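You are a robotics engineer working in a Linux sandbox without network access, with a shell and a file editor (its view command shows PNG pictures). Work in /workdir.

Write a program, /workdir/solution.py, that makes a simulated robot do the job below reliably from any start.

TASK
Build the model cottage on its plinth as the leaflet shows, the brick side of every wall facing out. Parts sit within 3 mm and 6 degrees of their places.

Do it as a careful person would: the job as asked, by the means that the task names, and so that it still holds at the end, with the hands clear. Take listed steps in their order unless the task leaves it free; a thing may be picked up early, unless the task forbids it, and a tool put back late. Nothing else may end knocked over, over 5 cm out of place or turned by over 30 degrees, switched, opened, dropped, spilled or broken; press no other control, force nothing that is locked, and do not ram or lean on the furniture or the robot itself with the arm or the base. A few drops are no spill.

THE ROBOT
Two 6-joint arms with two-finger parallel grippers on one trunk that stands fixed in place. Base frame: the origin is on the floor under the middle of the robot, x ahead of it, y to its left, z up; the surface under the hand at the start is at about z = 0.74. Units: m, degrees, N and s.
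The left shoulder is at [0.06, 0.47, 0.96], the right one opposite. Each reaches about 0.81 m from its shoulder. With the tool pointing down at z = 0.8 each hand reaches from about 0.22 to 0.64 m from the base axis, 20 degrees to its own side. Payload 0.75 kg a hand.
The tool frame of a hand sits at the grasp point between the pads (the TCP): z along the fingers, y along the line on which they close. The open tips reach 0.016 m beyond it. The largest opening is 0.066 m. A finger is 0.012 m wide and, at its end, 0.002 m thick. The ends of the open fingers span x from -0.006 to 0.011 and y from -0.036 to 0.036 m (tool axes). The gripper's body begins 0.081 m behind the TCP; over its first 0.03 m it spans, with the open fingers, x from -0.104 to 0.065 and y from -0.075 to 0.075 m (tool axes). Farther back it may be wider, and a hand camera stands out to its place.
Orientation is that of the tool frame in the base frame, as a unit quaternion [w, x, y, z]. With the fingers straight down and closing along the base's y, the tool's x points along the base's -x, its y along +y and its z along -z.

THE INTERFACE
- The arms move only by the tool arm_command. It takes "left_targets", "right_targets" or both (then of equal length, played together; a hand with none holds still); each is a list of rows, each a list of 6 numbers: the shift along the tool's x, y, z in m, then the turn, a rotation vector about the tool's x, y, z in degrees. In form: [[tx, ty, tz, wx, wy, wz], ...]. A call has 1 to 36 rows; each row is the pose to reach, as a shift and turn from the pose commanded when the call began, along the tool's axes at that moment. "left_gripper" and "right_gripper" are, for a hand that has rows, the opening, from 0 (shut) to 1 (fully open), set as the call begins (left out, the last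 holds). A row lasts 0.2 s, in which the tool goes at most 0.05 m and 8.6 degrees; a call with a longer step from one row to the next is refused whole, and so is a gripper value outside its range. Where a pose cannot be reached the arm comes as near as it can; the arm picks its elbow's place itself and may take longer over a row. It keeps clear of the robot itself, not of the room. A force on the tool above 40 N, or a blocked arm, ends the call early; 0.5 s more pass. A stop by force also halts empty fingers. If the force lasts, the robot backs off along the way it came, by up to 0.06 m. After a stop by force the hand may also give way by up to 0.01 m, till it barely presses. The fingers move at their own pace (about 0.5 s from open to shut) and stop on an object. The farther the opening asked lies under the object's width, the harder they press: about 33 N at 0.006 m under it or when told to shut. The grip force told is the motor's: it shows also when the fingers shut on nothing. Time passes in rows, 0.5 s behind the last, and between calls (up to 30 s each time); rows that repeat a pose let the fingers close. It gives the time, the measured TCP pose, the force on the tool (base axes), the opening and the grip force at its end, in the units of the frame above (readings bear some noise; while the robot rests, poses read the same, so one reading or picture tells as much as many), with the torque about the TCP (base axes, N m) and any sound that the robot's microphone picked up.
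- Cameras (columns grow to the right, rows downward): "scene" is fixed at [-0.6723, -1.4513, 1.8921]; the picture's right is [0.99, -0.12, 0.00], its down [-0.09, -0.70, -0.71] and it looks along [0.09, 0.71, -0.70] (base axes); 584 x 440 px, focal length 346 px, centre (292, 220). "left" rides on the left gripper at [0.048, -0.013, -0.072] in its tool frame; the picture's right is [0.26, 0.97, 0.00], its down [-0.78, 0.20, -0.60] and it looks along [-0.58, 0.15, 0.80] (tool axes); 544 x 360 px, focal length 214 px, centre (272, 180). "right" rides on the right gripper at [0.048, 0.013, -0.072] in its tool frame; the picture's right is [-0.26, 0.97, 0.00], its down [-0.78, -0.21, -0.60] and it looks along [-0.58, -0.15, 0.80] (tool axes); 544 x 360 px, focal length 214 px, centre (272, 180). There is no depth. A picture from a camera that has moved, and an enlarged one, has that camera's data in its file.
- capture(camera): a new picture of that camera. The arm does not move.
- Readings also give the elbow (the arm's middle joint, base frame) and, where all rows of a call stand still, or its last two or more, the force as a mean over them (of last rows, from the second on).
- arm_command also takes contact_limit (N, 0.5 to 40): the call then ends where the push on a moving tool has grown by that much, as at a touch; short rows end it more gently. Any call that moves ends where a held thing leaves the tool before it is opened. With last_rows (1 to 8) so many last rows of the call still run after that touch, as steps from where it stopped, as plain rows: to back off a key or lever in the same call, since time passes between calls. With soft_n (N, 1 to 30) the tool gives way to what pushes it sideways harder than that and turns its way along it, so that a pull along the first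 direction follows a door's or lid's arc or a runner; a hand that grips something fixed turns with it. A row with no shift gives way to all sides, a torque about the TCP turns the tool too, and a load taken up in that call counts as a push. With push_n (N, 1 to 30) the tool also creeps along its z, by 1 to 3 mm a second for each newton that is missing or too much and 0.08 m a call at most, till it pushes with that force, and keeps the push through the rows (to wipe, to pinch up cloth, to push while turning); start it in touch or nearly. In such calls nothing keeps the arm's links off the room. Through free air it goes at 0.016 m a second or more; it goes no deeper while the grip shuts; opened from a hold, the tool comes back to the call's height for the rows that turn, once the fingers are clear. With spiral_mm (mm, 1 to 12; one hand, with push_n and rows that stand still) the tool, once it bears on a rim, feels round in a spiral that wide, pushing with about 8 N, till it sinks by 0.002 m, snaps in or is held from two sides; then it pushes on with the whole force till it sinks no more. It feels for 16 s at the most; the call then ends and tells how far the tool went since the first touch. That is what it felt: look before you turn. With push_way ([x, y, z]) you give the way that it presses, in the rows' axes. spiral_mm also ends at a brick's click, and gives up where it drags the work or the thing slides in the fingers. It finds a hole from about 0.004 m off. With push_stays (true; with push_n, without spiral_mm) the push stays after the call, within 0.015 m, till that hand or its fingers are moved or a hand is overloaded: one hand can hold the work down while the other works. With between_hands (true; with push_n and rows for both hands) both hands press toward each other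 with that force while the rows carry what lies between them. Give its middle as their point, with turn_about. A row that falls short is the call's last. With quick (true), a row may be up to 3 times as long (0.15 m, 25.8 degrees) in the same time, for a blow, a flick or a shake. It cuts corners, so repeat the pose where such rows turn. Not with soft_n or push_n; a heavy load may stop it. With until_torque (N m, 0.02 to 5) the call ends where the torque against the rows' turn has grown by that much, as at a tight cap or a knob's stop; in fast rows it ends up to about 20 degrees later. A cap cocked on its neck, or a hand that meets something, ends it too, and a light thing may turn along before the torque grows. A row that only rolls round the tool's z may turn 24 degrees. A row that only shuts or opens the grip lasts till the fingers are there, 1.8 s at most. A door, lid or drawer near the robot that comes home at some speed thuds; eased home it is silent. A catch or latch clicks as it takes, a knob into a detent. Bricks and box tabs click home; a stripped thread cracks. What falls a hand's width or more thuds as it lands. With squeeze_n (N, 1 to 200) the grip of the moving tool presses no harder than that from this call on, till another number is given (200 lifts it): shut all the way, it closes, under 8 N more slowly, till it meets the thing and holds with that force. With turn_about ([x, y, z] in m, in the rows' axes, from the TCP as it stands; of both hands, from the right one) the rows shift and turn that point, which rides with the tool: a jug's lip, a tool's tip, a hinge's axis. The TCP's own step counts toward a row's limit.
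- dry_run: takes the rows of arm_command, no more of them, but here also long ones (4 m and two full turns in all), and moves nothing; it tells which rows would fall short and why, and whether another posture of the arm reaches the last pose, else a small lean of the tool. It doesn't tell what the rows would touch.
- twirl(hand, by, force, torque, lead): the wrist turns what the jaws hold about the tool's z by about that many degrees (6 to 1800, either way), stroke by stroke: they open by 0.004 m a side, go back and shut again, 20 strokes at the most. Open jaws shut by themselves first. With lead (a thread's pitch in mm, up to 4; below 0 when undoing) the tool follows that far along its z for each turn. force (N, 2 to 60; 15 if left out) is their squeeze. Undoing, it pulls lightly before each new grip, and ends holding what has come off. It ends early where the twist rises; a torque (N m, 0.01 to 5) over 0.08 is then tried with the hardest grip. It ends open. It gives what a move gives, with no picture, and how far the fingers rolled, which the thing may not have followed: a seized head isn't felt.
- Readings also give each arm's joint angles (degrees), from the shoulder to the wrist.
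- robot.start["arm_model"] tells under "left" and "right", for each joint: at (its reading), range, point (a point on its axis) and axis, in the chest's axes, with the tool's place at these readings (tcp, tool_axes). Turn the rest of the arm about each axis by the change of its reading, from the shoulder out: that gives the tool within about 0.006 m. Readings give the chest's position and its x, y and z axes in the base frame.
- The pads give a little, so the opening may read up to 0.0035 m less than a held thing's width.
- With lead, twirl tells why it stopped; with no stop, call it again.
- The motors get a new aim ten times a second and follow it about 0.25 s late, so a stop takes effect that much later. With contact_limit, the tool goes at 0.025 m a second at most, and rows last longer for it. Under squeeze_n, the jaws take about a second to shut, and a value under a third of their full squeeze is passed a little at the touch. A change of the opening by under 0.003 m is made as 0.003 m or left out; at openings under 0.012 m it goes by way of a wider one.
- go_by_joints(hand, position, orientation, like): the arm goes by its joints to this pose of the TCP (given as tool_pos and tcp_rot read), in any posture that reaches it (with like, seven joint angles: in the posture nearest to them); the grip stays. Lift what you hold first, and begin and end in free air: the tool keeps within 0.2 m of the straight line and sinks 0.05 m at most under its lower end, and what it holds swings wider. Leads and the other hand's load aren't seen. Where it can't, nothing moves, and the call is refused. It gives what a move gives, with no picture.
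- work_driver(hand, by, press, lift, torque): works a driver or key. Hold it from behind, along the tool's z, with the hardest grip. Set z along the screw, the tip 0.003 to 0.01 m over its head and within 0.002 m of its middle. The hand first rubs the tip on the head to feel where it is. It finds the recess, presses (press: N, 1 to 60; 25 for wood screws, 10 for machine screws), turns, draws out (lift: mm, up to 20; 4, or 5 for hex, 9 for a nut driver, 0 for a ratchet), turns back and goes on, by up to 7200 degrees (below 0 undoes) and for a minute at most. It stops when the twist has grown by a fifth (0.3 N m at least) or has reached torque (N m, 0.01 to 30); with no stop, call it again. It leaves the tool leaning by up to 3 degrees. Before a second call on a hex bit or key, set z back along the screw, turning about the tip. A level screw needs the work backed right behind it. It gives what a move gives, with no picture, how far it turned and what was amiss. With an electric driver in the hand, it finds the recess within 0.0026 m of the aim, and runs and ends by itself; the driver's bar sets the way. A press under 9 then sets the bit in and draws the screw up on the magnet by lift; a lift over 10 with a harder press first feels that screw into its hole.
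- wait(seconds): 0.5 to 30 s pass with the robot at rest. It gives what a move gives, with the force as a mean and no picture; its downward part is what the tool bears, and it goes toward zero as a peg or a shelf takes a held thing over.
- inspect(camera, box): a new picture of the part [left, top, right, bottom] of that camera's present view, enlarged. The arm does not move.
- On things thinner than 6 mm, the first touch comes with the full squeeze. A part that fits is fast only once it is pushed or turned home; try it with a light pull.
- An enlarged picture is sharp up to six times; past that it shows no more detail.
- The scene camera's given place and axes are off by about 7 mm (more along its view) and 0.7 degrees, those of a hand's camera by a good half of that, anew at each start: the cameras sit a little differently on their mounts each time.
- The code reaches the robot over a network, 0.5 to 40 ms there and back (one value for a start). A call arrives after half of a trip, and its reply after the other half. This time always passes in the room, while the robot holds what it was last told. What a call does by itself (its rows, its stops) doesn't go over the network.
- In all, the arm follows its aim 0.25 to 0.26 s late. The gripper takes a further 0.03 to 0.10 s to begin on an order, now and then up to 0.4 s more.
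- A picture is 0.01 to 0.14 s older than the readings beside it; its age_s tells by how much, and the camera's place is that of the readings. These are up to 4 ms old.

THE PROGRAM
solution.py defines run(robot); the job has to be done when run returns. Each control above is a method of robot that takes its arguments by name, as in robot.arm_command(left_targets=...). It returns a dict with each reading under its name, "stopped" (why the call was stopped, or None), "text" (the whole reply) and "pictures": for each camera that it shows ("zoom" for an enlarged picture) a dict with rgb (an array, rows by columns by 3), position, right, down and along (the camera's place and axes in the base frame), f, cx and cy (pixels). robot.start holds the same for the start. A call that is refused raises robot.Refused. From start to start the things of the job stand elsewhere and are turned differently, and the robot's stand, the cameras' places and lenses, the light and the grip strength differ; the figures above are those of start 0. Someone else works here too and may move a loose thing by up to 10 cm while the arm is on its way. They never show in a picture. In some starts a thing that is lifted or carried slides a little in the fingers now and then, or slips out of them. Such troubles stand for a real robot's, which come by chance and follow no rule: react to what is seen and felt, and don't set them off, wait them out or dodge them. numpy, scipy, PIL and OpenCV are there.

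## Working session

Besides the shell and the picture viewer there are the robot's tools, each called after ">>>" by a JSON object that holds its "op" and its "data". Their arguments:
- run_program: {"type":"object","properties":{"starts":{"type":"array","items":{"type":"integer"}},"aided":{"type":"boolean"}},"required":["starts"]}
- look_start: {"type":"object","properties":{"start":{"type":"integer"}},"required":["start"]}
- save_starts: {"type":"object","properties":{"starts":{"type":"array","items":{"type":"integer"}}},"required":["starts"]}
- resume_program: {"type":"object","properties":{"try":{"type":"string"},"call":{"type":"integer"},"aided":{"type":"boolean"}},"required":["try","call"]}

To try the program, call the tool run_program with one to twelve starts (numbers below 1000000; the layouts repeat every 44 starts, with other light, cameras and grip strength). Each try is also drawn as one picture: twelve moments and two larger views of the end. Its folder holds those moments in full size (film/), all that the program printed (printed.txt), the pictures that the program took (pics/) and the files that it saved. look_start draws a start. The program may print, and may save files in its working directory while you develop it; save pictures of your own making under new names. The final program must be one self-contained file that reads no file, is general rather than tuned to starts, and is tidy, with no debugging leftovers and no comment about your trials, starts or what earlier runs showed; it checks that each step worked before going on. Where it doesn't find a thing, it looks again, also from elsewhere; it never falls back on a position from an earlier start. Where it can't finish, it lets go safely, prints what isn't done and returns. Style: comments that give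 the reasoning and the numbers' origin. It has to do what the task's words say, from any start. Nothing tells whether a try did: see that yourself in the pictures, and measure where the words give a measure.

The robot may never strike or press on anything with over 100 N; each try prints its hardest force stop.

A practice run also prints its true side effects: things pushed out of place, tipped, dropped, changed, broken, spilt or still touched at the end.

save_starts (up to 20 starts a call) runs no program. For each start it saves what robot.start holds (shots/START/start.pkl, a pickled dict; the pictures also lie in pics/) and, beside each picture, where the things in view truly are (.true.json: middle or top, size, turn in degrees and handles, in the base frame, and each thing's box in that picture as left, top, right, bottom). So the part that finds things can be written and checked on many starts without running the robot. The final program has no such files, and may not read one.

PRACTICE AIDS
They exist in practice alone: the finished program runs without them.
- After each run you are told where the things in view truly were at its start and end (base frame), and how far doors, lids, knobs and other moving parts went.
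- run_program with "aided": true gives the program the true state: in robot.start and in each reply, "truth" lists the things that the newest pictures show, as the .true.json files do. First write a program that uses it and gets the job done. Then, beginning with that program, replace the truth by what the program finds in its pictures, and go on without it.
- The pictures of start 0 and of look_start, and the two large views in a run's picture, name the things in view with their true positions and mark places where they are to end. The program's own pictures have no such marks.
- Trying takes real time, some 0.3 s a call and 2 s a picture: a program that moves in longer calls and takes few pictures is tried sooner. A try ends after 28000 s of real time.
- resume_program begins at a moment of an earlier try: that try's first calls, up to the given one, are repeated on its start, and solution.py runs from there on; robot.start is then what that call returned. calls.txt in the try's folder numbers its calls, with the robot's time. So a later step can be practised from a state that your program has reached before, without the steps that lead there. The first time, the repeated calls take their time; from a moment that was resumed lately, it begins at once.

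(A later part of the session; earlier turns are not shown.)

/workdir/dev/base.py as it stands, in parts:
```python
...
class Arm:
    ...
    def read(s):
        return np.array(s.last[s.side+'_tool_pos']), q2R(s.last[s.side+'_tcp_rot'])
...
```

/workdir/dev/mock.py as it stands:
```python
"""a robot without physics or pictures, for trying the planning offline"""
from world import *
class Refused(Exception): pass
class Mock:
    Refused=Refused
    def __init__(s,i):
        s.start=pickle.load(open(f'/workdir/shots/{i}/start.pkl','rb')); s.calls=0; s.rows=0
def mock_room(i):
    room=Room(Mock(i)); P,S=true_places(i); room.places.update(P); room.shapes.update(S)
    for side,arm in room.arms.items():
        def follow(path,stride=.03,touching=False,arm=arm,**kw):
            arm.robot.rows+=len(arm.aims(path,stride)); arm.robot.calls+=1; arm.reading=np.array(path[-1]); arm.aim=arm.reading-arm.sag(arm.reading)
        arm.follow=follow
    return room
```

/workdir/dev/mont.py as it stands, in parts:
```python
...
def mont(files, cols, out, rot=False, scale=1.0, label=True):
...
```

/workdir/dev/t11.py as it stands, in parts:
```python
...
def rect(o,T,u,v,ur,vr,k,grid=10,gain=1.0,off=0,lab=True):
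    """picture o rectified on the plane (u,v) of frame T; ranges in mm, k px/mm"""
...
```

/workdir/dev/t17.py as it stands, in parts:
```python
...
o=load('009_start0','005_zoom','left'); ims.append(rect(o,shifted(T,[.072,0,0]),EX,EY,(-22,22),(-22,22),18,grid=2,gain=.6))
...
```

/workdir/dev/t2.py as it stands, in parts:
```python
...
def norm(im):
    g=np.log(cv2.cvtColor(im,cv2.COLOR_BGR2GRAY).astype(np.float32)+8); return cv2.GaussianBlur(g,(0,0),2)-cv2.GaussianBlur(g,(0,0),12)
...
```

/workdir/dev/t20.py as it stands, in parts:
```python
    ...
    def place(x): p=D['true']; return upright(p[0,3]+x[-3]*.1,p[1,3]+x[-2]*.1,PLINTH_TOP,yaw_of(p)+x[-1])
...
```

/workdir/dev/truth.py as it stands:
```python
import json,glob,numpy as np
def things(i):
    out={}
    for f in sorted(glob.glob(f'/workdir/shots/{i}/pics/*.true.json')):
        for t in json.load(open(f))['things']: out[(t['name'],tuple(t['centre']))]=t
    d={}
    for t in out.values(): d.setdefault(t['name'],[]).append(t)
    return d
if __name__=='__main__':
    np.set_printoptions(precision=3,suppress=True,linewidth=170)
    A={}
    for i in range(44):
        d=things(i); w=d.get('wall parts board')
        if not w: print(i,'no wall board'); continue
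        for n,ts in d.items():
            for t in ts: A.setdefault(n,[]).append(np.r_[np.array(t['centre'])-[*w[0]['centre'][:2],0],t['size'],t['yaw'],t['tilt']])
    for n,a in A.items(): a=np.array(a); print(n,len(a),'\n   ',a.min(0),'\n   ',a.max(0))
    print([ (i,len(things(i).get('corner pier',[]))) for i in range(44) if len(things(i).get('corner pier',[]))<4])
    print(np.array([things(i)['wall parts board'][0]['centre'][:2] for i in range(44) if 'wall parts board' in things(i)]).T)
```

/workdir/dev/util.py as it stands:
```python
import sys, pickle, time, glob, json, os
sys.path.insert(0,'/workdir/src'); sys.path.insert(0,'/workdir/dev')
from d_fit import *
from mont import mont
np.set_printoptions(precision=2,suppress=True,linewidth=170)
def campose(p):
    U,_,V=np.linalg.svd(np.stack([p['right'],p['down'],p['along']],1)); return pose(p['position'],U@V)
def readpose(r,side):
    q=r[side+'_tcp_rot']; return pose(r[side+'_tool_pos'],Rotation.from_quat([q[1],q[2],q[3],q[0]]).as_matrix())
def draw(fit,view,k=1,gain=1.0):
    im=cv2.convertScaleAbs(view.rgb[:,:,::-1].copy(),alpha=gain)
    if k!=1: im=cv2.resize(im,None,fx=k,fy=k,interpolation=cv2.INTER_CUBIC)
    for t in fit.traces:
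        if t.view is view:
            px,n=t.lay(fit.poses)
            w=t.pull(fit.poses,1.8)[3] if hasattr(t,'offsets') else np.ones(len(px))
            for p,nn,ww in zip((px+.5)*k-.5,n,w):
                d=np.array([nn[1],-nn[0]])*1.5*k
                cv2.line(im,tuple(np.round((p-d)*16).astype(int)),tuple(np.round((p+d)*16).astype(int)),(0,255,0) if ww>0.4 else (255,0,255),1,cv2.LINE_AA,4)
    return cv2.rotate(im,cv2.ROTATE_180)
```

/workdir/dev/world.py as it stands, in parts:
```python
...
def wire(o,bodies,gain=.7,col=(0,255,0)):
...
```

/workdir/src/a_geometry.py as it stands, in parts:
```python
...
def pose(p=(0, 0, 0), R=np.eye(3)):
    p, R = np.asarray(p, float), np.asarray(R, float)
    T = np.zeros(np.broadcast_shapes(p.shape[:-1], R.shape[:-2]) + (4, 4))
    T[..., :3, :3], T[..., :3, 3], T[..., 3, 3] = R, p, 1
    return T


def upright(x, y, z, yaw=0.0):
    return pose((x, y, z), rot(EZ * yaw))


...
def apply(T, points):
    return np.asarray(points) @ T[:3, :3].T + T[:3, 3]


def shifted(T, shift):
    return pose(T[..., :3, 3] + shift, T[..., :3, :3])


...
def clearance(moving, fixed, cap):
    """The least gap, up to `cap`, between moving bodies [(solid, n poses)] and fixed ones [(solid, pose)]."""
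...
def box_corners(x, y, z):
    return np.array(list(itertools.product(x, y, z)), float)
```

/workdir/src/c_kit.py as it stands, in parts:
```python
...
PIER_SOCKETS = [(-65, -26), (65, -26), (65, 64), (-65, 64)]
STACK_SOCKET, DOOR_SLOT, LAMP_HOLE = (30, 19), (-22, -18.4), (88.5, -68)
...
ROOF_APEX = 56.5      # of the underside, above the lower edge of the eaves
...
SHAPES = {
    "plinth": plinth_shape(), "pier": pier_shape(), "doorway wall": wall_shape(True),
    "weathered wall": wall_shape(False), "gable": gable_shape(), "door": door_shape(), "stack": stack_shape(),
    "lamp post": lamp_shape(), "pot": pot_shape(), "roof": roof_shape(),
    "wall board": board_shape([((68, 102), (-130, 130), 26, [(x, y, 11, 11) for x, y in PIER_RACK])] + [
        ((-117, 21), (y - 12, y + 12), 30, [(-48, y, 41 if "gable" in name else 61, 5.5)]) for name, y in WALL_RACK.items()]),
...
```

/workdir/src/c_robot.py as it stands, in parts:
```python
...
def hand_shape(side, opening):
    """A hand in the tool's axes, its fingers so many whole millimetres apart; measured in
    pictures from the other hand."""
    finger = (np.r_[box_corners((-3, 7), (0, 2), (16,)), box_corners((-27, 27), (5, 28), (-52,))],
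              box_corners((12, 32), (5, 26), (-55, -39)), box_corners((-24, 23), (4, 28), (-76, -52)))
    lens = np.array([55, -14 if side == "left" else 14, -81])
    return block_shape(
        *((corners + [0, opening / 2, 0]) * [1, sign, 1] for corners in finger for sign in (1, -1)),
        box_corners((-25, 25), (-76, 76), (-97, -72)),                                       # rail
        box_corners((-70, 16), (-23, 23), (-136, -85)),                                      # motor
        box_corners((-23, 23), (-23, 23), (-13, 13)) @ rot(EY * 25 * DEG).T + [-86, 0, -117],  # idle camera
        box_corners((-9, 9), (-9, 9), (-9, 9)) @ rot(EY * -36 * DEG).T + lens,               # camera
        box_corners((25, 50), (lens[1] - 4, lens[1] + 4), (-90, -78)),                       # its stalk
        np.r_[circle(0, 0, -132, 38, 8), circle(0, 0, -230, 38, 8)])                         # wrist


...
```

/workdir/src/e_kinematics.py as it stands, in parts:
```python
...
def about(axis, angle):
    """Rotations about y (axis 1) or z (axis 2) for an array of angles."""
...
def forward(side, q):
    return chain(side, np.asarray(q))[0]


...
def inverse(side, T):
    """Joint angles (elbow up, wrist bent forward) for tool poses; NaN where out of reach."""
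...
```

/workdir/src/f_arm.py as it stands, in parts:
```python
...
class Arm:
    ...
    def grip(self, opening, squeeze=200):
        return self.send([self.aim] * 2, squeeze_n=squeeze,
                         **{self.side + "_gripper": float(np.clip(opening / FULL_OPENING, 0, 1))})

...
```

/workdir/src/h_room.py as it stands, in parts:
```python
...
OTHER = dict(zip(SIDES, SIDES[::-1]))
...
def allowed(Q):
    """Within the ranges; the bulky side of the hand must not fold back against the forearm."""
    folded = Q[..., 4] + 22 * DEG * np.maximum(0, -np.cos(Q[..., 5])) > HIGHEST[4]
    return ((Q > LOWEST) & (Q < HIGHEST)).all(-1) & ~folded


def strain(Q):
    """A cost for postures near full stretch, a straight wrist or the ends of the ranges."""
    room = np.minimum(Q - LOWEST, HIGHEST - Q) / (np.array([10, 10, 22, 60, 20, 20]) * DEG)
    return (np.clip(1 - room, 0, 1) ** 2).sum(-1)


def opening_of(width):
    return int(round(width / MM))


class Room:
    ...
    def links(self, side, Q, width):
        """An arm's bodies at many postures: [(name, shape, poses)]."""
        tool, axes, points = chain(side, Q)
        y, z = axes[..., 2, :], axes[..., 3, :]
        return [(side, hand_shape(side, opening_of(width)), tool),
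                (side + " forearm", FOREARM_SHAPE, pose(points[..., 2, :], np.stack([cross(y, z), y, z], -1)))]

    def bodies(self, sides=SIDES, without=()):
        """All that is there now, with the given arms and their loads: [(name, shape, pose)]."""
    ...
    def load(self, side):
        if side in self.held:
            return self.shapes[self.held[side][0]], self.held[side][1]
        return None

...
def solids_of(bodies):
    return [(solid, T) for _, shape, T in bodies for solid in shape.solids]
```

```bash
cd /workdir; cat > src/i_plan.py <<'E'
from h_room import *  # DEV

# ----------------------------------------------------------------------------
# Choosing grasps. An arm reaches the far parts only with its hand tilted, and some not
# in any grasp that it could also build them in with; these change hands in the air.
# ----------------------------------------------------------------------------
PAD = np.array([2, 0, 10]) * MM     # where the pads hold a thing: 6 mm short of the tips (tool axes)
BACK = pose((0, 0, -0.05))          # from a grasp to where the fingers are clear of the thing
ROOMY, TIGHT = 18 * MM, 9 * MM      # how much wider than a thing the fingers open
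HOVER = 12 * MM                     # a part waits so high over its hole, and is lifted so far out of one


class Part:
    """A kind of part. width: between the pads; entry: how far it slides into its place; turns: how
    many ways round it fits; contacts: where the pads may hold it, with the cost of each place."""

    def __init__(self, kind, width, entry, turns, closings, contacts):
        self.shape, self.width, self.entry = SHAPES[kind], width * MM, entry * MM
        self.turns = pose(R=about(2, np.arange(turns) * 2 * np.pi / turns))
        self.closings, self.contacts = closings, contacts

    @functools.cached_property
    def grasps(self):
        """Poses of the tool in the part's axes, every 15 degrees round each contact, and their costs."""
        rows = np.array(list(itertools.product(range(len(self.contacts)), self.closings, np.arange(24) * 15)))
        contact = np.array(self.contacts, float)[rows[:, 0]]
        R = about(2, rows[:, 1] * DEG) @ about(1, rows[:, 2] * DEG)
        G = pose(contact[:, :3] * MM - R @ PAD, R)
        body = solids_of([(None, self.shape, np.eye(4))])

        def gaps(opening, tools):
            return clearance(solids_of([(None, hand_shape(side, opening_of(opening)), tools) for side in SIDES]), body, 0.01)

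        fits = (gaps(self.width + 4 * MM, G) > 0) & (gaps(self.width + ROOMY, G) > 4 * MM) & (gaps(0, G @ BACK) > 8 * MM)
        return G[fits], contact[fits, 3]


SQUARE, FLAT, ROUND = (0, 90, 180, 270), (0, 180), range(0, 360, 30)
WALL_CONTACTS = [(x, 0, 60, abs(x) / 100) for x in (-42, -22, 0, 14, 28, 42)] + [(x, 0, 14, 0.5) for x in (-46, 22, 46)]
PARTS = {
    "pier": Part("pier", 23.3, 15, 1, SQUARE, [(0, 0, z, cost) for z, cost in ((60, 0), (48, 0.1), (34, 0.3), (10, 0.5))]),
    "doorway wall": Part("doorway wall", 6.5, 72, 1, FLAT, WALL_CONTACTS),
    "weathered wall": Part("weathered wall", 6.5, 72, 1, FLAT, WALL_CONTACTS),
    "gable": Part("gable", 6.5, 72, 1, FLAT, [(0, 0, 104, 0), (-18, 0, 90, 0.1), (18, 0, 90, 0.1), (-34, 0, 78, 0.3),
                                              (34, 0, 78, 0.3), (-24, 0, 14, 0.5), (24, 0, 14, 0.5)]),
    "door": Part("door", 5.3, 10, 1, FLAT, [(0, 0, 46, 0), (0, 0, 2, 1)]),
    "stack": Part("stack", 21.5, 16, 4, SQUARE, [(0, 0, z, cost) for z, cost in ((141, 0), (115, 0), (80, 0.2), (30, 0.5))]),
    "lamp post": Part("lamp post", 14.5, 15, 12, ROUND, [(0, 0, 66, 0), (0, 0, 6, 1)]),
    "pot": Part("pot", 17.5, 8, 12, ROUND, [(0, 0, 13, 0)]),
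    "roof": Part("roof", 10, 33, 1, FLAT, [(x, 0, 67.5, abs(x) / 40) for x in (-8, -25, -45, -70, 70)])}


def kind_of(name):
    return next(kind for kind in SHAPES if kind in name)


def posture_costs(room, side, tools, others, width, load=None):
    """The cost of taking an arm through each row of tool poses; infinite where it cannot."""
    Q = inverse(side, tools)
    able = allowed(Q).all(1)
    Q, costs = Q[able], np.full(len(tools), np.inf)
    if len(Q):
        gaps = room.gaps(side, Q.reshape(-1, 6), others, width, load, cap=0.012).reshape(len(Q), -1).min(1)
        costs[able] = np.where(gaps > 1.5 * MM, 2 * strain(Q).max(1) + 3 * (1 - gaps / 0.012) ** 3, np.inf)
    return costs


def approach_costs(room, side, tools, others, width):
    """The costs of bringing the open fingers to tool poses, or away from them, and the openings."""
    way = tools[:, None] @ pose(BACK[:3, 3] * np.array([0, 0.3, 0.65, 1])[:, None])
    costs = np.array([posture_costs(room, side, way, others, width + extra) + penalty
                      for extra, penalty in ((ROOMY, 0), (TIGHT, 0.6))])
    return costs.min(0), width + np.where(costs.argmin(0), TIGHT, ROOMY)


def rise_costs(room, side, tools, others, width, height):
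    """The costs of taking the closed hand straight up from tool poses, or down to them."""
    way = np.stack([shifted(tools, EZ * z) for z in np.linspace(0, height, 4)], 1)
    return posture_costs(room, side, way, others, width)


def lift_height(name):
    """Enough to draw a part out of its rack, or a fallen one from behind a rail."""
    return min(PARTS[kind_of(name)].entry, 22 * MM) + HOVER + 4 * MM


def pick_costs(room, name):
    """For each arm and grasp."""
    part, others = PARTS[kind_of(name)], room.bodies((), [name])
    tools = room.places[name] @ part.grasps[0]
    return np.array([part.grasps[1] + approach_costs(room, side, tools, others, part.width)[0] +
                     0.5 * rise_costs(room, side, tools, others, part.width, lift_height(name)) for side in SIDES])


def place_costs(room, name, target, side, grasps):
    """For each grasp, the cost of building a part in, and the best of the ways round that it fits."""
    part, others = PARTS[kind_of(name)], room.bodies((), [name])
    tools = ((target @ part.turns)[:, None] @ grasps).reshape(-1, 4, 4)
    # Pushing along the fingers keeps a part from turning in them.
    costs = 1.5 * (1 + tools[:, 2, 2]) + 0.5 * rise_costs(room, side, tools, others, part.width, part.entry + HOVER)
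    able = np.isfinite(costs)
    costs[able] += approach_costs(room, side, tools[able], others, part.width)[0]
    costs = costs.reshape(len(part.turns), -1)
    return costs.min(0), (target @ part.turns)[costs.argmin(0)]


@functools.lru_cache(maxsize=None)
def meeting_postures(side):
    """Easy postures that put a hand between the shoulders, well over the kit."""
    n = 30000
    Q = inverse(side, pose(RANDOM.uniform((0.28, -0.08, 1.0), (0.44, 0.08, 1.16), (n, 3)),
                           Rotation.from_quat(RANDOM.normal(size=(n, 4))).as_matrix()))
    Q = Q[allowed(Q)]
    return Q[np.argsort(strain(Q))[:3000]]


def hand_gaps(room, giver, grasp, takes, width):
    """How clear of each other the hands stay while one comes to take a thing and the other leaves."""
    mine, theirs = (hand_shape(side, opening_of(width + ROOMY)) for side in (giver, OTHER[giver]))
    between = inv(grasp) @ takes
    gaps = np.zeros(len(takes))
    likely = (between[:, 2, 2] < 0.55) & (np.linalg.norm(between[:, :3, :3] @ PAD + between[:, :3, 3] - PAD, axis=1) > 0.02)
    if likely.any():
        gaps[likely] = clearance(solids_of([(None, theirs, between[likely])]), solids_of([(None, mine, np.eye(4))]), 0.03)
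    return gaps


def meeting(room, name, giver, grasp, take):
    """The giver's posture for handing a thing over, or None."""
    part, taker, others = PARTS[kind_of(name)], OTHER[giver], room.bodies((), [name])
    Q = meeting_postures(giver)
    tools = {giver: forward(giver, Q)}
    tools[taker] = tools[giver] @ inv(grasp) @ take
    costs = np.zeros(len(Q))
    for side in SIDES:
        for T in (tools[side], tools[side] @ BACK):
            P = inverse(side, T)
            costs += np.where(allowed(P), strain(P) + 0.1 * (P[:, 3] ** 2), np.inf)
    for i in np.argsort(costs)[:min(8, np.isfinite(costs).sum())]:
        postures = {side: inverse(side, np.array([tools[side][i], tools[side][i] @ BACK])) for side in SIDES}
        forearm = {side: room.links(side, postures[side][0], part.width)[1:] for side in SIDES}
        if all(room.gaps(side, postures[side], others + forearm[OTHER[side]], part.width + ROOMY,
                         (part.shape, inv(grasp)) if side == giver else None, cap=0.03).min() >= 0.03 for side in SIDES):
            return Q[i]
    return None


HANDOVER_COST = 5


def grasp_chain(room, name, grasps, starts, ends):
    """The cheapest series of grasps from one with a cost in `starts` to one with a cost in `ends`
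    (both by arm and grasp): its cost and [(side, index)], or None. A change of hands is taken to be
    possible until a series needs it, and only then checked."""
    n, width = len(grasps), PARTS[kind_of(name)].width
    facing = grasps[:, :3, 2] @ grasps[:, :3, 2].T
    change = np.where(facing < 0.55, HANDOVER_COST + 0.5 * (facing + 0.4) ** 2, np.inf)
    change = np.array([change, change])
    measured, met = set(), set()
    for _ in range(120):
        # Costs to go with no, one and two changes left.
        to_go = [ends]
        for _ in range(2):
            to_go.append(np.minimum(ends, (change + to_go[-1][::-1, None]).min(2)))
        total = starts + to_go[2]
        if not np.isfinite(total).any():
            break
        series = [np.unravel_index(total.argmin(), total.shape)]
        for left in (2, 1):
            arm, i = series[-1]
            if to_go[left][arm, i] < ends[arm, i]:
                series.append((1 - arm, (change[arm, i] + to_go[left - 1][1 - arm]).argmin()))
        for (arm, i), (_, k) in zip(series, series[1:]):
            if (arm, i) not in measured or (1 - arm, k) not in measured:
                for a, j in {(arm, i), (1 - arm, k)} - measured:
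                    gaps = hand_gaps(room, SIDES[a], grasps[j], grasps, width)
                    cost = np.where(gaps > 0.01, HANDOVER_COST + 0.5 * (facing[j] + 0.4) ** 2 + 2 * (1 - gaps / 0.03) ** 2, np.inf)
                    change[a, j] = np.maximum(change[a, j], cost)
                    change[1 - a, :, j] = np.maximum(change[1 - a, :, j], cost)
                    measured.add((a, j))
                break
            if (arm, i, k) not in met:
                if meeting(room, name, SIDES[arm], grasps[i], grasps[k]) is None:
                    change[arm, i, k] = change[1 - arm, k, i] = np.inf
                    break
                met.add((arm, i, k))
        else:
            return total.min(), [(SIDES[arm], i) for arm, i in series]
    return None
E
cat >> src/c_kit.py <<'E'


def site(x, y, yaw=0, z=0):
    return upright(x * MM, y * MM, z * MM, yaw * DEG)


# The leaflet's steps: the parts of a step, and their places on the plinth. Like parts may swap.
STEPS = [
    (["stack"], [site(*STACK_SOCKET)]),
    (["door"], [site(*DOOR_SLOT)]),
    ([f"pier {k + 1}" for k in range(4)], [site(*p, 90 * k) for k, p in enumerate(PIER_SOCKETS)]),
    (["first gable", "second gable"], [site(-65, 19, -90), site(65, 19, 90)]),
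    (["doorway wall"], [site(0, -26)]),
    (["weathered wall"], [site(0, 64, 180)]),
    (["roof"], [site(0, 19, 0, 121 - ROOF_APEX)]),
    (["lamp post"], [site(*LAMP_HOLE)]),
    (["pot"], [site(*STACK_SOCKET, 0, 153)])]
E
cat > dev/t22.py <<'E'
from mock import *
from i_plan import *
from scipy.optimize import linear_sum_assignment
t=time.time(); print({k:len(p.grasps[0]) for k,p in PARTS.items()},time.time()-t)
for i in map(int,sys.argv[1:]):
    room=mock_room(i); line=f'{i:2d} '; t0=time.time()
    for names,sites in STEPS:
        names=[n for n in names if n in room.places]; sites=list(sites)
        while names:
            part=PARTS[kind_of(names[0])]; G=part.grasps[0]
            picks=[pick_costs(room,n) for n in names]
            pl=[[place_costs(room,names[0],room.places['plinth']@s,side,G) for side in SIDES] for s in sites]
            ends=[np.array([p[0] for p in x]) for x in pl]
            M=np.array([[min((p+e).min(),p.min()+e.min()+HANDOVER_COST+2,100) for e in ends] for p in picks])
            r,c=linear_sum_assignment(M); k=np.argmin(M[r,c]); a,b=r[k],c[k]
            res=grasp_chain(room,names[a],G,picks[a],ends[b]); n=names.pop(a); s=sites.pop(b)
            if res is None: line+=f'{n[:4]}:FAIL({picks[a].min():.0f},{ends[b].min():.0f}) '; room.places[n]=room.places['plinth']@s; continue
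            side,g=res[1][-1]; T=pl[b][SIDES.index(side)][1][g]; tilt=np.arccos(-(T@G[g])[2,2].clip(-1,1))/DEG
            line+=f"{n[:2]}:{''.join(s[0] for s,_ in res[1]).upper()}{tilt:.0f}/{res[0]:.1f} "; room.places[n]=T
    print(line,f'{time.time()-t0:.0f}s',flush=True)
E
cd dev; OMP_NUM_THREADS=1 python t22.py 0 1 2 3 4 5
```

```text
{'pier': 292, 'doorway wall': 180, 'weathered wall': 180, 'gable': 164, 'door': 76, 'stack': 248, 'lamp post': 504, 'pot': 288, 'roof': 85} 1.018115758895874
 0 st:R15/0.1 do:R0/0.3 pi:L15/0.1 pi:L15/0.1 pi:LR60/12.0 pier:FAIL(1,0) fi:L30/0.2 se:LR60/6.1 do:L30/1.8 weat:FAIL(0,inf) ro:R30/1.1 la:R0/0.0 po:R15/1.1  6s
 1 st:R0/0.0 do:R0/0.0 pi:L30/0.2 pi:L45/0.6 pi:LR15/6.2 pier:FAIL(inf,0) fi:L15/0.2 se:LR45/6.0 do:L30/1.8 weat:FAIL(0,2) ro:R15/0.7 la:R0/0.0 po:R0/0.9  5s
 2 st:R30/0.2 do:L30/0.2 pi:L0/0.0 pi:L0/0.0 pi:L15/0.1 pi:LR30/6.7 se:L0/0.0 fi:L45/0.6 do:L30/2.3 we:L15/0.3 ro:R15/1.9 la:R0/0.0 po:R30/1.4  5s
 3 st:R30/0.2 do:L45/0.9 pi:L0/0.0 pi:L15/0.1 pi:L45/2.6 pi:LR15/10.0 fi:L15/0.1 se:L45/0.7 do:L30/2.1 weat:FAIL(0,inf) ro:R30/1.4 la:R0/0.0 po:R30/1.4  5s
 4 st:R15/0.1 do:L45/0.7 pi:L15/0.2 pi:L30/0.2 pi:L60/1.1 pi:LR15/6.3 fi:L15/0.1 se:L45/0.7 do:L30/2.1 weat:FAIL(0,inf) ro:R30/1.2 la:R0/0.0 po:R15/1.4  3s
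 5 st:R30/0.2 do:L30/0.2 pi:L0/0.0 pi:L15/0.1 pi:L15/0.1 pi:LR30/6.8 fi:L0/0.0 se:L45/0.6 do:L30/2.3 we:L15/0.3 ro:R15/2.1 la:R0/0.0 po:R30/1.4  4s
```

```bash
cd /workdir/dev; cat t17.py; python - <<'E'
import pickle
D=pickle.load(open('/workdir/runs/013_start0/grip.pkl','rb')); print(D.keys()); 
for k,v in D.items():
    if isinstance(v,list): print(k,len(v),v[0].keys() if isinstance(v[0],dict) else type(v[0])); print([ (o.get('tag'),o.get('side'),o.get('width')) for o in v])
E
```

```text
from t16 import *
ims=[]
for n in('pier','stack'):
  for o in get(n):
    if isinstance(o['tag'],tuple) and o['tag'][0]==0:
        e=apply(inv(o['tool']),o['cam'][:3,3]); u=unit(np.cross(-e*[1,1,0],-EZ)); V=View(o,'c',np.eye(4)); r=[]
        for z in ((np.arange(30,64,.5),np.arange(72,79,.5)) if n=='pier' else (np.arange(30,120,.5),np.arange(152,159,.5))):
            a,b=np.meshgrid(np.arange(-30,30,.05),z); m=V.project(o['cam'],apply(o['tool'],(a[...,None]*u+b[...,None]*EZ)*MM))[0].astype(np.float32)
            im=cv2.remap(o['rgb'].astype(np.float32),m,None,cv2.INTER_LINEAR,borderMode=cv2.BORDER_REPLICATE)[...,2]
            w=[]
            for row in im:
                g=np.gradient(row); k=np.flatnonzero(row<0.8*row[:30].mean())
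                if len(k): 
                    lo=k[0]-15+np.argmin(g[k[0]-15:k[0]+15]); hi=k[-1]-15+np.argmax(g[k[-1]-15:k[-1]+15]); w.append((hi-lo)*.05)
            r.append(np.percentile(w,[10,50,90]) if w else 0)
        az=np.arctan2(e[1],e[0]); c=abs(np.cos(az))+abs(np.sin(az))
        print(n,round(az/DEG),'dist',round(np.linalg.norm(e[:2])*1e3),'body/c',r[0]/c,'tenon/c',r[1]/c)
T=upright(0.374,0.15,0.838,-90*DEG); o=load('009_start0','004_zoom','left')
ims=[rect(o,T,EX,EY,(-22,22),(-22,22),18,grid=2,gain=.6)]
o=load('009_start0','005_zoom','left'); ims.append(rect(o,shifted(T,[.072,0,0]),EX,EY,(-22,22),(-22,22),18,grid=2,gain=.6))
mont(ims,2,'/tmp/m.png')
dict_keys(['out', 'plinth', 'cal'])
out 22 dict_keys(['rgb', 'f', 'cx', 'cy', 'cam', 'side', 'what', 'tool', 'width'])
[(None, 'right', 0.0299), (None, 'right', 0.0299), (None, 'right', 0.0299), (None, 'right', 0.0299), (None, 'right', 0.0299), (None, 'right', 0.0299), (None, 'right', 0.0299), (None, 'right', 0.0299), (None, 'right', 0.0299), (None, 'right', 0.0299), (None, 'right', 0.0299), (None, 'right', 0.0299), (None, 'right', 0.0299), (None, 'right', 0.0299), (None, 'right', 0.0299), (None, 'right', 0.0299), (None, 'right', 0.0299), (None, 'right', 0.0299), (None, 'right', 0.0299), (None, 'right', 0.0299), (None, 'right', 0.0299), (None, 'right', 0.0299)]
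```

```bash
cd /workdir/dev; cat > t23.py <<'E'
from world import *
D=pickle.load(open('/workdir/runs/013_start0/grip.pkl','rb'))
ims=[]
for k,o in enumerate(D['out']):
    e=apply(inv(o['tool']),o['cam'][:3,3]); print(k,o['what'],(e*1e3).round(),round(o['f']))
    ims.append(wire(o,[('h',hand_shape('left',30),o['tool'])],gain=.45))
mont(ims[:12],3,'/tmp/m.png')
E
python t23.py
```

```text
0 hand [-118.  438. -102.] 398
1 tips [-118.  438. -102.] 946
2 hand [-322.  320.  -92.] 421
3 tips [-322.  320.  -92.] 902
4 hand [-440.  116.  -94.] 428
5 tips [-440.  116.  -94.] 994
6 hand [-439. -118.  -90.] 407
7 tips [-439. -118.  -90.] 939
8 hand [-320. -323.  -89.] 425
9 tips [-320. -323.  -89.] 902
10 hand [-117. -440.  -93.] 429
11 tips [-117. -440.  -93.] 987
12 hand [ 120. -439.  -90.] 407
13 tips [ 120. -439.  -90.] 938
14 hand [ 326. -320.  -95.] 424
15 tips [ 326. -320.  -95.] 906
16 hand [ 440. -118.  -90.] 432
17 tips [ 440. -118.  -90.] 994
18 hand [438. 121. -89.] 405
19 tips [438. 121. -89.] 939
20 hand [116. 440. -95.] 429
21 tips [116. 440. -95.] 987
```

View /tmp/m.png

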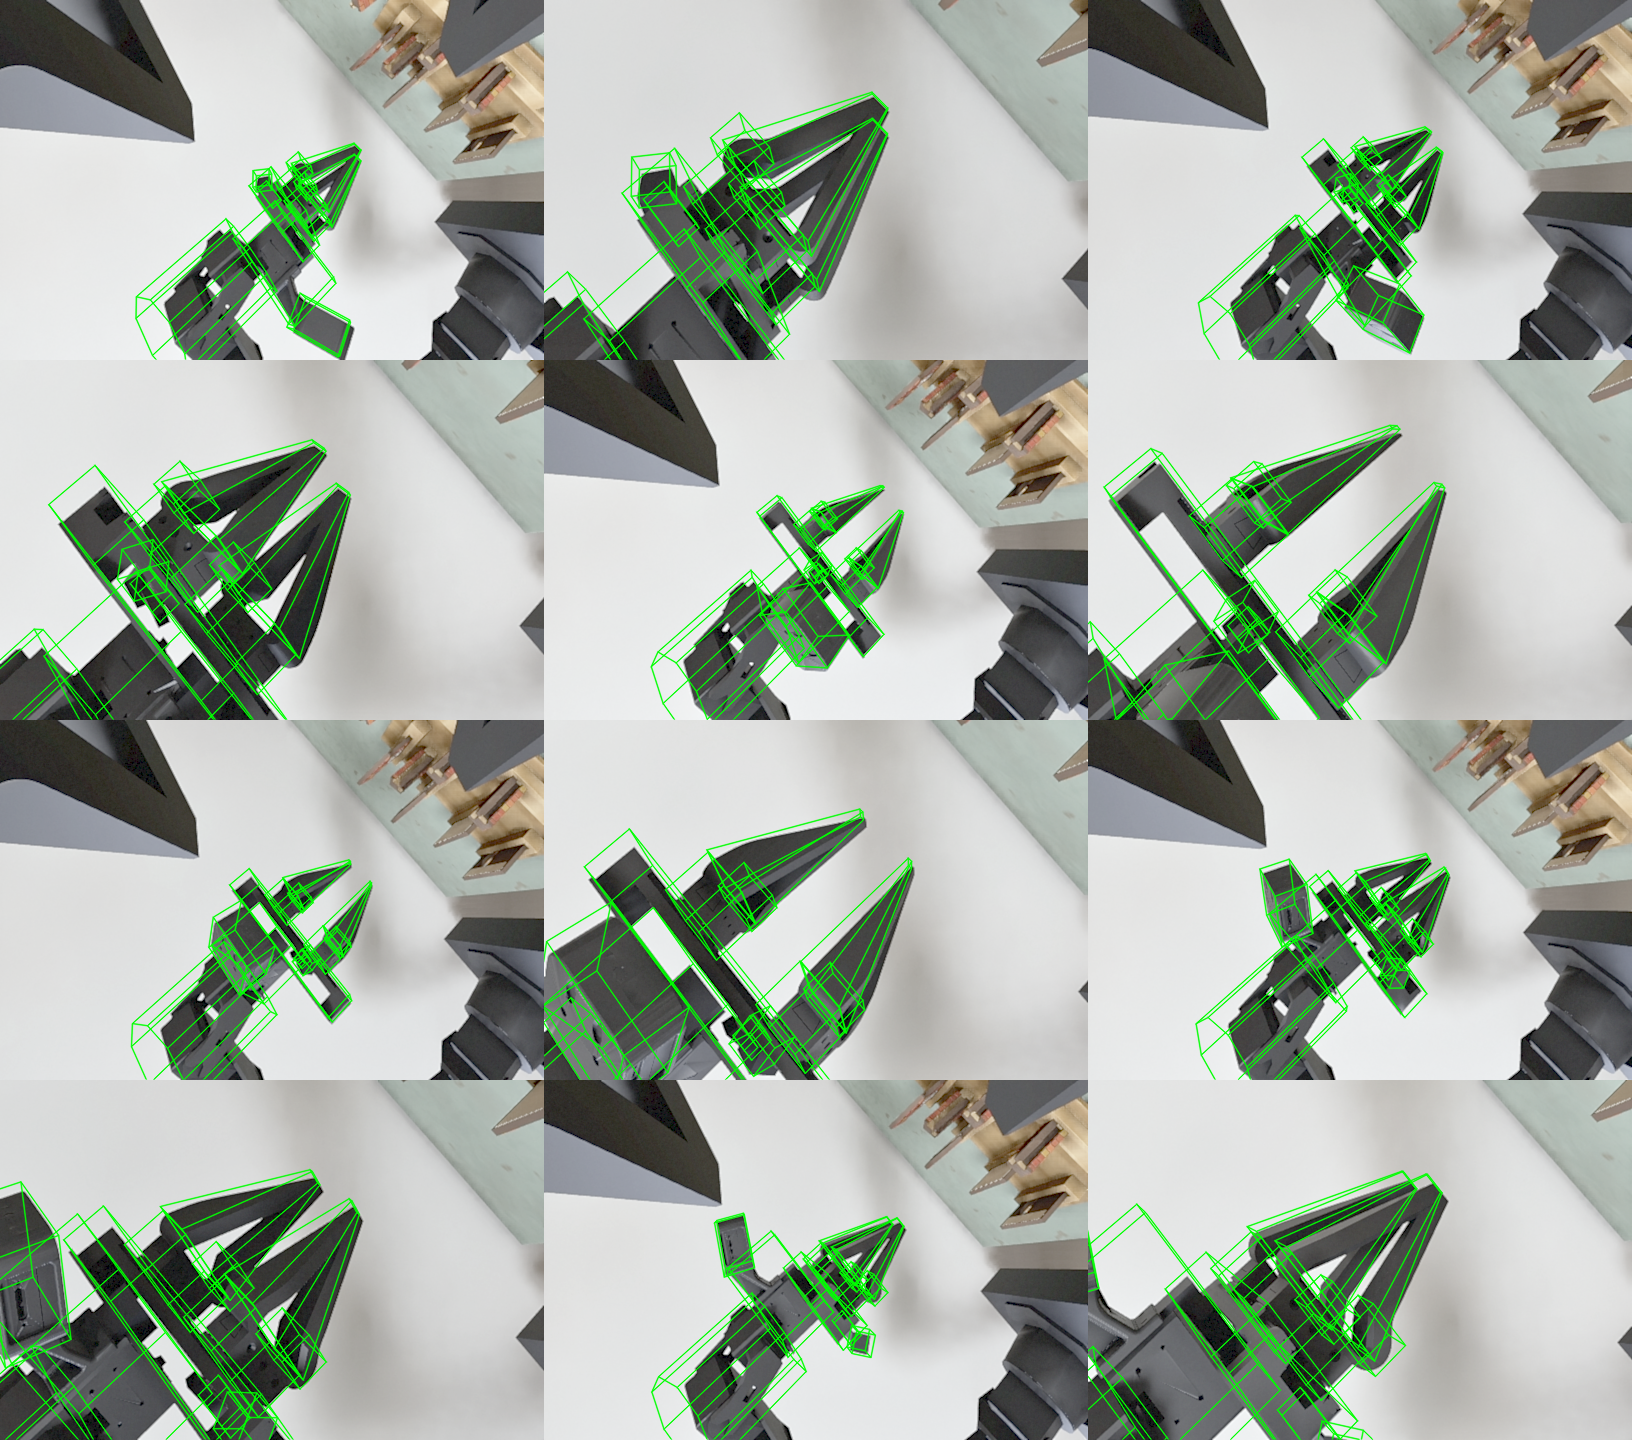

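```bash
cd /workdir/dev; sed -n 1,22p t11.py; cat > t24.py <<'E'
from t11 import rect
from world import *
D=pickle.load(open('/workdir/runs/013_start0/grip.pkl','rb')); O=D['out']
ims=[rect(O[k],O[k]['tool']@pose([0,y,0]),EX,EZ,(-45,45),(-115,-50),6,grid=5,gain=.4) for k,y in ((1,.076),(21,.076),(11,-.076),(13,-.076))]
mont(ims,2,'/tmp/m.png')
E
python t24.py
```

```text
from util import *
from f_arm import *
D=pickle.load(open('/workdir/runs/013_start0/grip.pkl','rb')); O=D['out']
def rect(o,T,u,v,ur,vr,k,grid=10,gain=1.0,off=0,lab=True):
    """picture o rectified on the plane (u,v) of frame T; ranges in mm, k px/mm"""
    V=View(o,'c',np.eye(4)); u=np.array(u,float); v=np.array(v,float)
    a,b=np.meshgrid(np.arange(ur[0],ur[1],1/k)+.5/k,np.arange(vr[1],vr[0],-1/k)-.5/k)
    P=(a[...,None]*u+b[...,None]*v+np.array(off))*MM
    m=V.project(o['cam'],apply(T,P))[0].astype(np.float32)
    im=cv2.remap(o['rgb'][:,:,::-1].copy(),m,None,cv2.INTER_CUBIC)
    im=(255*(im/255.)**gain).astype(np.uint8); ov=im.copy()
    for x in range(int(np.ceil(ur[0]/grid))*grid,int(ur[1]),grid):
        X=int((x-ur[0])*k); cv2.line(ov,(X,0),(X,im.shape[0]),(255,255,0) if x else (0,0,255),1)
        if lab and (x%(2*grid)==0): cv2.putText(im,str(x),(X+1,10),0,.35,(0,0,255),1)
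    for y in range(int(np.ceil(vr[0]/grid))*grid,int(vr[1]),grid):
        Y=int((vr[1]-y)*k); cv2.line(ov,(0,Y),(im.shape[1],Y),(255,255,0) if y else (0,0,255),1)
        if lab and (y%(2*grid)==0): cv2.putText(im,str(y),(1,Y-1),0,.35,(0,0,255),1)
    return cv2.addWeighted(im,.75,ov,.25,0)
if __name__=='__main__':
    H=[o for o in O if o['what']=='hand']; ims=[]
    for o in H:
        e=apply(inv(o['tool']),o['cam'][:3,3]); print(e*1e3,np.degrees(np.arctan2(e[1],e[0])),o['width'])
```

View /tmp/m.png

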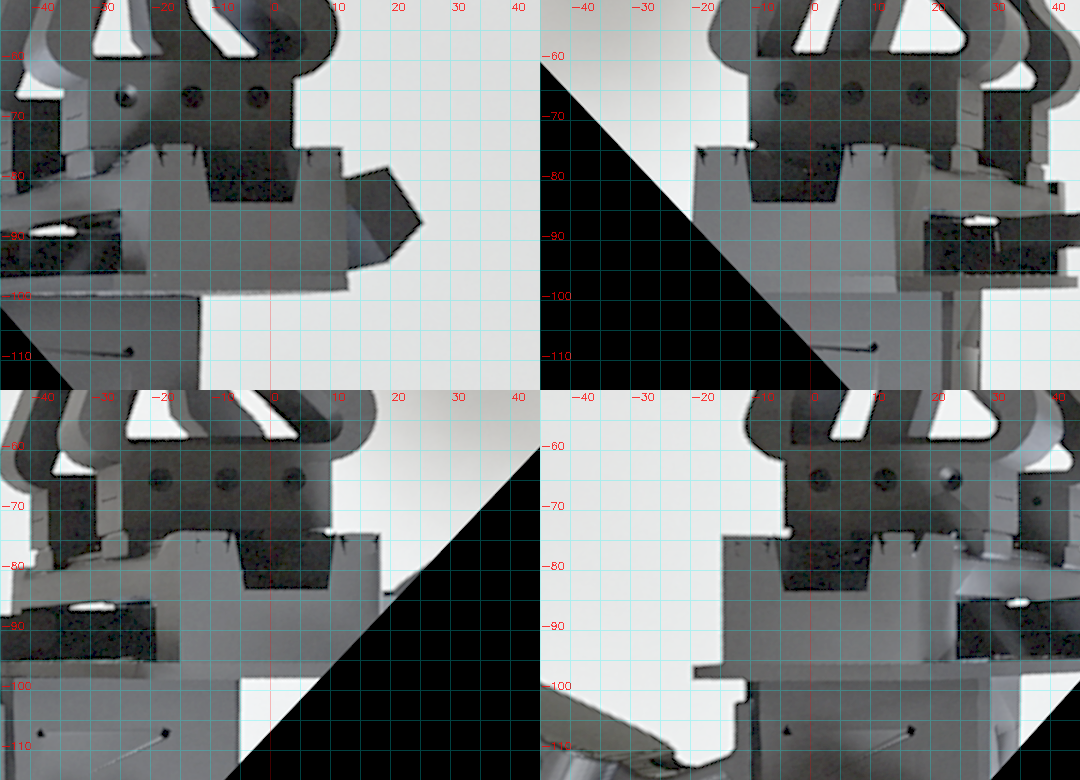

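```bash
cd /workdir; python - <<'E'
s=open('src/c_robot.py').read()
s=s.replace('''box_corners((-3, 7), (0, 2), (16,)), box_corners((-27, 27), (5, 28), (-52,))],''','''box_corners((-3, 7), (0, 2), (16,)), box_corners((-18, 19), (4, 21.5), (-30,)),
                    box_corners((-27, 27), (5, 28), (-52,))],''')
s=s.replace('''box_corners((-24, 23), (4, 28), (-76, -52)))''','''np.r_[box_corners((-25, 25), (4, 28), (-60, -52)),
                                                               box_corners((-17, 17), (4, 28), (-76,))])''')
s=s.replace('''        box_corners((-25, 25), (-76, 76), (-97, -72)),                                       # rail
''','''        np.r_[box_corners((-18, 18), (-76, 76), (-98, -74)), box_corners((-24, 24), (-25, 25), (-98, -80))],  # rail
''')
open('src/c_robot.py','w').write(s)
E
cat > dev/t25.py <<'E'
from mock import *
from i_plan import *
def built(room,upto):
    for names,sites in STEPS:
        for n,s in zip(names,sites):
            if n==upto: return room.places['plinth']@s
            room.places[n]=room.places['plinth']@s; room.shapes[n]=SHAPES[kind_of(n)]
def why(room,side,tools,others,width):
    Q=inverse(side,tools)
    if not allowed(Q).all(): return None
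    worst=(1,)
    for k,(solid,T) in enumerate(solids_of(room.links(side,Q,width))):
        for b in others:
            g=clearance([(solid,T)],solids_of([b]),.02).min()
            if g<worst[0]: worst=(g,k,b[0])
    return round(worst[0]*1e3,1),worst[1:],strain(Q).max().round(2)
if __name__=='__main__':
    room=mock_room(int(sys.argv[1])); n=sys.argv[2]; T=built(room,n); part=PARTS[kind_of(n)]
    for side in SIDES:
        for G in part.grasps[0]:
            t=T@G; w=why(room,side,np.array([t,shifted(t,EZ*(part.entry+HOVER))]),room.bodies((),[n]),part.width+TIGHT)
            if w and t[2,2]<-.3: print(side,(apply(G,PAD)*1e3).round(),G[:3,2],G[1,1].round(),w)
E
cd dev; python t25.py 0 "weathered wall" | sort -t'(' -k3 | awk 'NR<=70'
```

```text
left [28.  0. 60.] [-0.87  0.   -0.5 ] -1.0 (np.float64(-10.2), (1, 'first gable'), np.float64(0.0))
left [14.  0. 60.] [-0.5   0.   -0.87] -1.0 (np.float64(-10.5), (3, 'first gable'), np.float64(0.21))
left [-42.   0.  60.] [-0.71  0.   -0.71] 1.0 (np.float64(-10.7), (7, 'first gable'), np.float64(0.34))
left [ 0.  0. 60.] [-0.71  0.   -0.71] 1.0 (np.float64(-12.2), (4, 'first gable'), np.float64(0.0))
right [ 0.  0. 60.] [ 0.71 -0.   -0.71] -1.0 (np.float64(-12.2), (5, 'second gable'), np.float64(0.0))
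left [28.  0. 60.] [-0.87  0.   -0.5 ] 1.0 (np.float64(-12.3), (0, 'first gable'), np.float64(0.0))
right [-42.   0.  60.] [ 0.26  0.   -0.97] 1.0 (np.float64(-12.3), (0, 'second gable'), np.float64(0.45))
right [-22.   0.  60.] [ 0.5   0.   -0.87] 1.0 (np.float64(-12.8), (2, 'second gable'), np.float64(0.0))
right [14.  0. 60.] [ 0.71 -0.   -0.71] -1.0 (np.float64(-13.0), (6, 'second gable'), np.float64(0.0))
right [-42.   0.  60.] [ 0.87  0.   -0.5 ] 1.0 (np.float64(-13.4), (0, 'second gable'), np.float64(0.0))
left [42.  0. 60.] [-0.87  0.   -0.5 ] -1.0 (np.float64(-13.4), (1, 'first gable'), np.float64(0.0))
left [14.  0. 60.] [-0.71  0.   -0.71] -1.0 (np.float64(-13.5), (1, 'first gable'), np.float64(0.0))
right [ 0.  0. 60.] [ 0.5  -0.   -0.87] -1.0 (np.float64(-14.1), (6, 'stack'), np.float64(0.07))
right [-42.   0.  60.] [ 0.26 -0.   -0.97] -1.0 (np.float64(-14.3), (1, 'second gable'), np.float64(0.34))
left [42.  0. 60.] [-0.87  0.   -0.5 ] 1.0 (np.float64(-14.8), (0, 'first gable'), np.float64(0.0))
right [-42.   0.  60.] [ 0.87 -0.   -0.5 ] -1.0 (np.float64(-14.8), (1, 'second gable'), np.float64(0.0))
left [28.  0. 60.] [-0.5   0.   -0.87] -1.0 (np.float64(-15.4), (1, 'first gable'), np.float64(0.01))
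right [-22.   0.  60.] [ 0.5  -0.   -0.87] -1.0 (np.float64(-15.5), (1, 'second gable'), np.float64(0.0))
left [14.  0. 60.] [-0.71  0.   -0.71] 1.0 (np.float64(-16.3), (0, 'first gable'), np.float64(0.0))
right [ 0.  0. 60.] [ 0.5   0.   -0.87] 1.0 (np.float64(-16.8), (6, 'stack'), np.float64(0.11))
left [28.  0. 60.] [-0.5   0.   -0.87] 1.0 (np.float64(-17.5), (0, 'first gable'), np.float64(0.0))
left [46.  0. 14.] [-0.87  0.   -0.5 ] 1.0 (np.float64(-17.9), (0, 'first gable'), np.float64(0.0))
right [-46.   0.  14.] [ 0.87 -0.   -0.5 ] -1.0 (np.float64(-17.9), (1, 'second gable'), np.float64(0.07))
right [-46.   0.  14.] [ 0.87  0.   -0.5 ] 1.0 (np.float64(-18.3), (0, 'second gable'), np.float64(0.05))
left [46.  0. 14.] [-0.87  0.   -0.5 ] -1.0 (np.float64(-18.3), (1, 'first gable'), np.float64(0.0))
right [-42.   0.  60.] [ 0.5   0.   -0.87] 1.0 (np.float64(-2.3), (0, 'pier 3'), np.float64(0.0))
left [42.  0. 60.] [-0.5   0.   -0.87] -1.0 (np.float64(-2.3), (1, 'pier 4'), np.float64(0.0))
left [42.  0. 60.] [-0.5   0.   -0.87] 1.0 (np.float64(-2.8), (0, 'first gable'), np.float64(0.0))
right [-42.   0.  60.] [ 0.5  -0.   -0.87] -1.0 (np.float64(-2.8), (1, 'second gable'), np.float64(0.0))
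right [28.  0. 60.] [ 0.71 -0.   -0.71] -1.0 (np.float64(-20.4), (6, 'stack'), np.float64(0.0))
left [46.  0. 14.] [-0.71  0.   -0.71] 1.0 (np.float64(-21.5), (0, 'first gable'), np.float64(0.03))
right [-22.   0.  60.] [ 0.71  0.   -0.71] 1.0 (np.float64(-21.5), (0, 'second gable'), np.float64(0.0))
right [-46.   0.  14.] [ 0.71 -0.   -0.71] -1.0 (np.float64(-21.5), (1, 'second gable'), np.float64(0.0))
right [-46.   0.  14.] [ 0.71  0.   -0.71] 1.0 (np.float64(-22.4), (0, 'second gable'), np.float64(0.0))
left [46.  0. 14.] [-0.71  0.   -0.71] -1.0 (np.float64(-22.4), (1, 'first gable'), np.float64(0.02))
right [28.  0. 60.] [ 0.71  0.   -0.71] 1.0 (np.float64(-23.2), (6, 'stack'), np.float64(0.0))
right [14.  0. 60.] [ 0.5  -0.   -0.87] -1.0 (np.float64(-23.8), (6, 'stack'), np.float64(0.23))
right [14.  0. 60.] [ 0.5   0.   -0.87] 1.0 (np.float64(-23.8), (6, 'stack'), np.float64(0.32))
right [28.  0. 60.] [ 0.5   0.   -0.87] 1.0 (np.float64(-24.5), (6, 'stack'), np.float64(0.79))
right [28.  0. 60.] [ 0.5  -0.   -0.87] -1.0 (np.float64(-27.9), (6, 'stack'), np.float64(0.59))
right [42.  0. 60.] [ 0.71  0.   -0.71] 1.0 (np.float64(-29.5), (6, 'stack'), np.float64(0.03))
left [28.  0. 60.] [-0.71  0.   -0.71] 1.0 (np.float64(-3.4), (4, 'first gable'), np.float64(0.0))
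left [28.  0. 60.] [-0.71  0.   -0.71] -1.0 (np.float64(-3.4), (5, 'first gable'), np.float64(0.0))
left [-22.   0.  60.] [-0.71  0.   -0.71] -1.0 (np.float64(-3.4), (6, 'first gable'), np.float64(0.01))
right [42.  0. 60.] [ 0.71 -0.   -0.71] -1.0 (np.float64(-32.4), (6, 'stack'), np.float64(0.02))
right [-22.   0.  60.] [ 0.71 -0.   -0.71] -1.0 (np.float64(-7.0), (5, 'second gable'), np.float64(0.0))
left [-22.   0.  60.] [-0.71  0.   -0.71] 1.0 (np.float64(-7.3), (6, 'first gable'), np.float64(0.01))
right [-42.   0.  60.] [ 0.71  0.   -0.71] 1.0 (np.float64(-7.4), (0, 'second gable'), np.float64(0.0))
left [42.  0. 60.] [-0.71  0.   -0.71] -1.0 (np.float64(-7.4), (1, 'first gable'), np.float64(0.0))
left [-42.   0.  60.] [-0.71  0.   -0.71] -1.0 (np.float64(-8.1), (9, 'first gable'), np.float64(0.43))
left [42.  0. 60.] [-0.71  0.   -0.71] 1.0 (np.float64(-8.9), (0, 'first gable'), np.float64(0.0))
right [-42.   0.  60.] [ 0.71 -0.   -0.71] -1.0 (np.float64(-8.9), (1, 'second gable'), np.float64(0.0))
left [14.  0. 60.] [-0.5   0.   -0.87] 1.0 (np.float64(-8.9), (4, 'first gable'), np.float64(0.12))
right [14.  0. 60.] [ 0.71  0.   -0.71] 1.0 (np.float64(-9.2), (6, 'stack'), np.float64(0.0))
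right [ 0.  0. 60.] [ 0.71  0.   -0.71] 1.0 (np.float64(-9.4), (4, 'second gable'), np.float64(0.0))
left [ 0.  0. 60.] [-0.71  0.   -0.71] -1.0 (np.float64(-9.4), (5, 'first gable'), np.float64(0.0))
left [ 0.  0. 60.] [-0.5   0.   -0.87] 1.0 (np.float64(2.4), (6, 'first gable'), np.float64(0.61))
left [ 0.  0. 60.] [-0.5   0.   -0.87] -1.0 (np.float64(3.5), (3, 'first gable'), np.float64(0.96))
```

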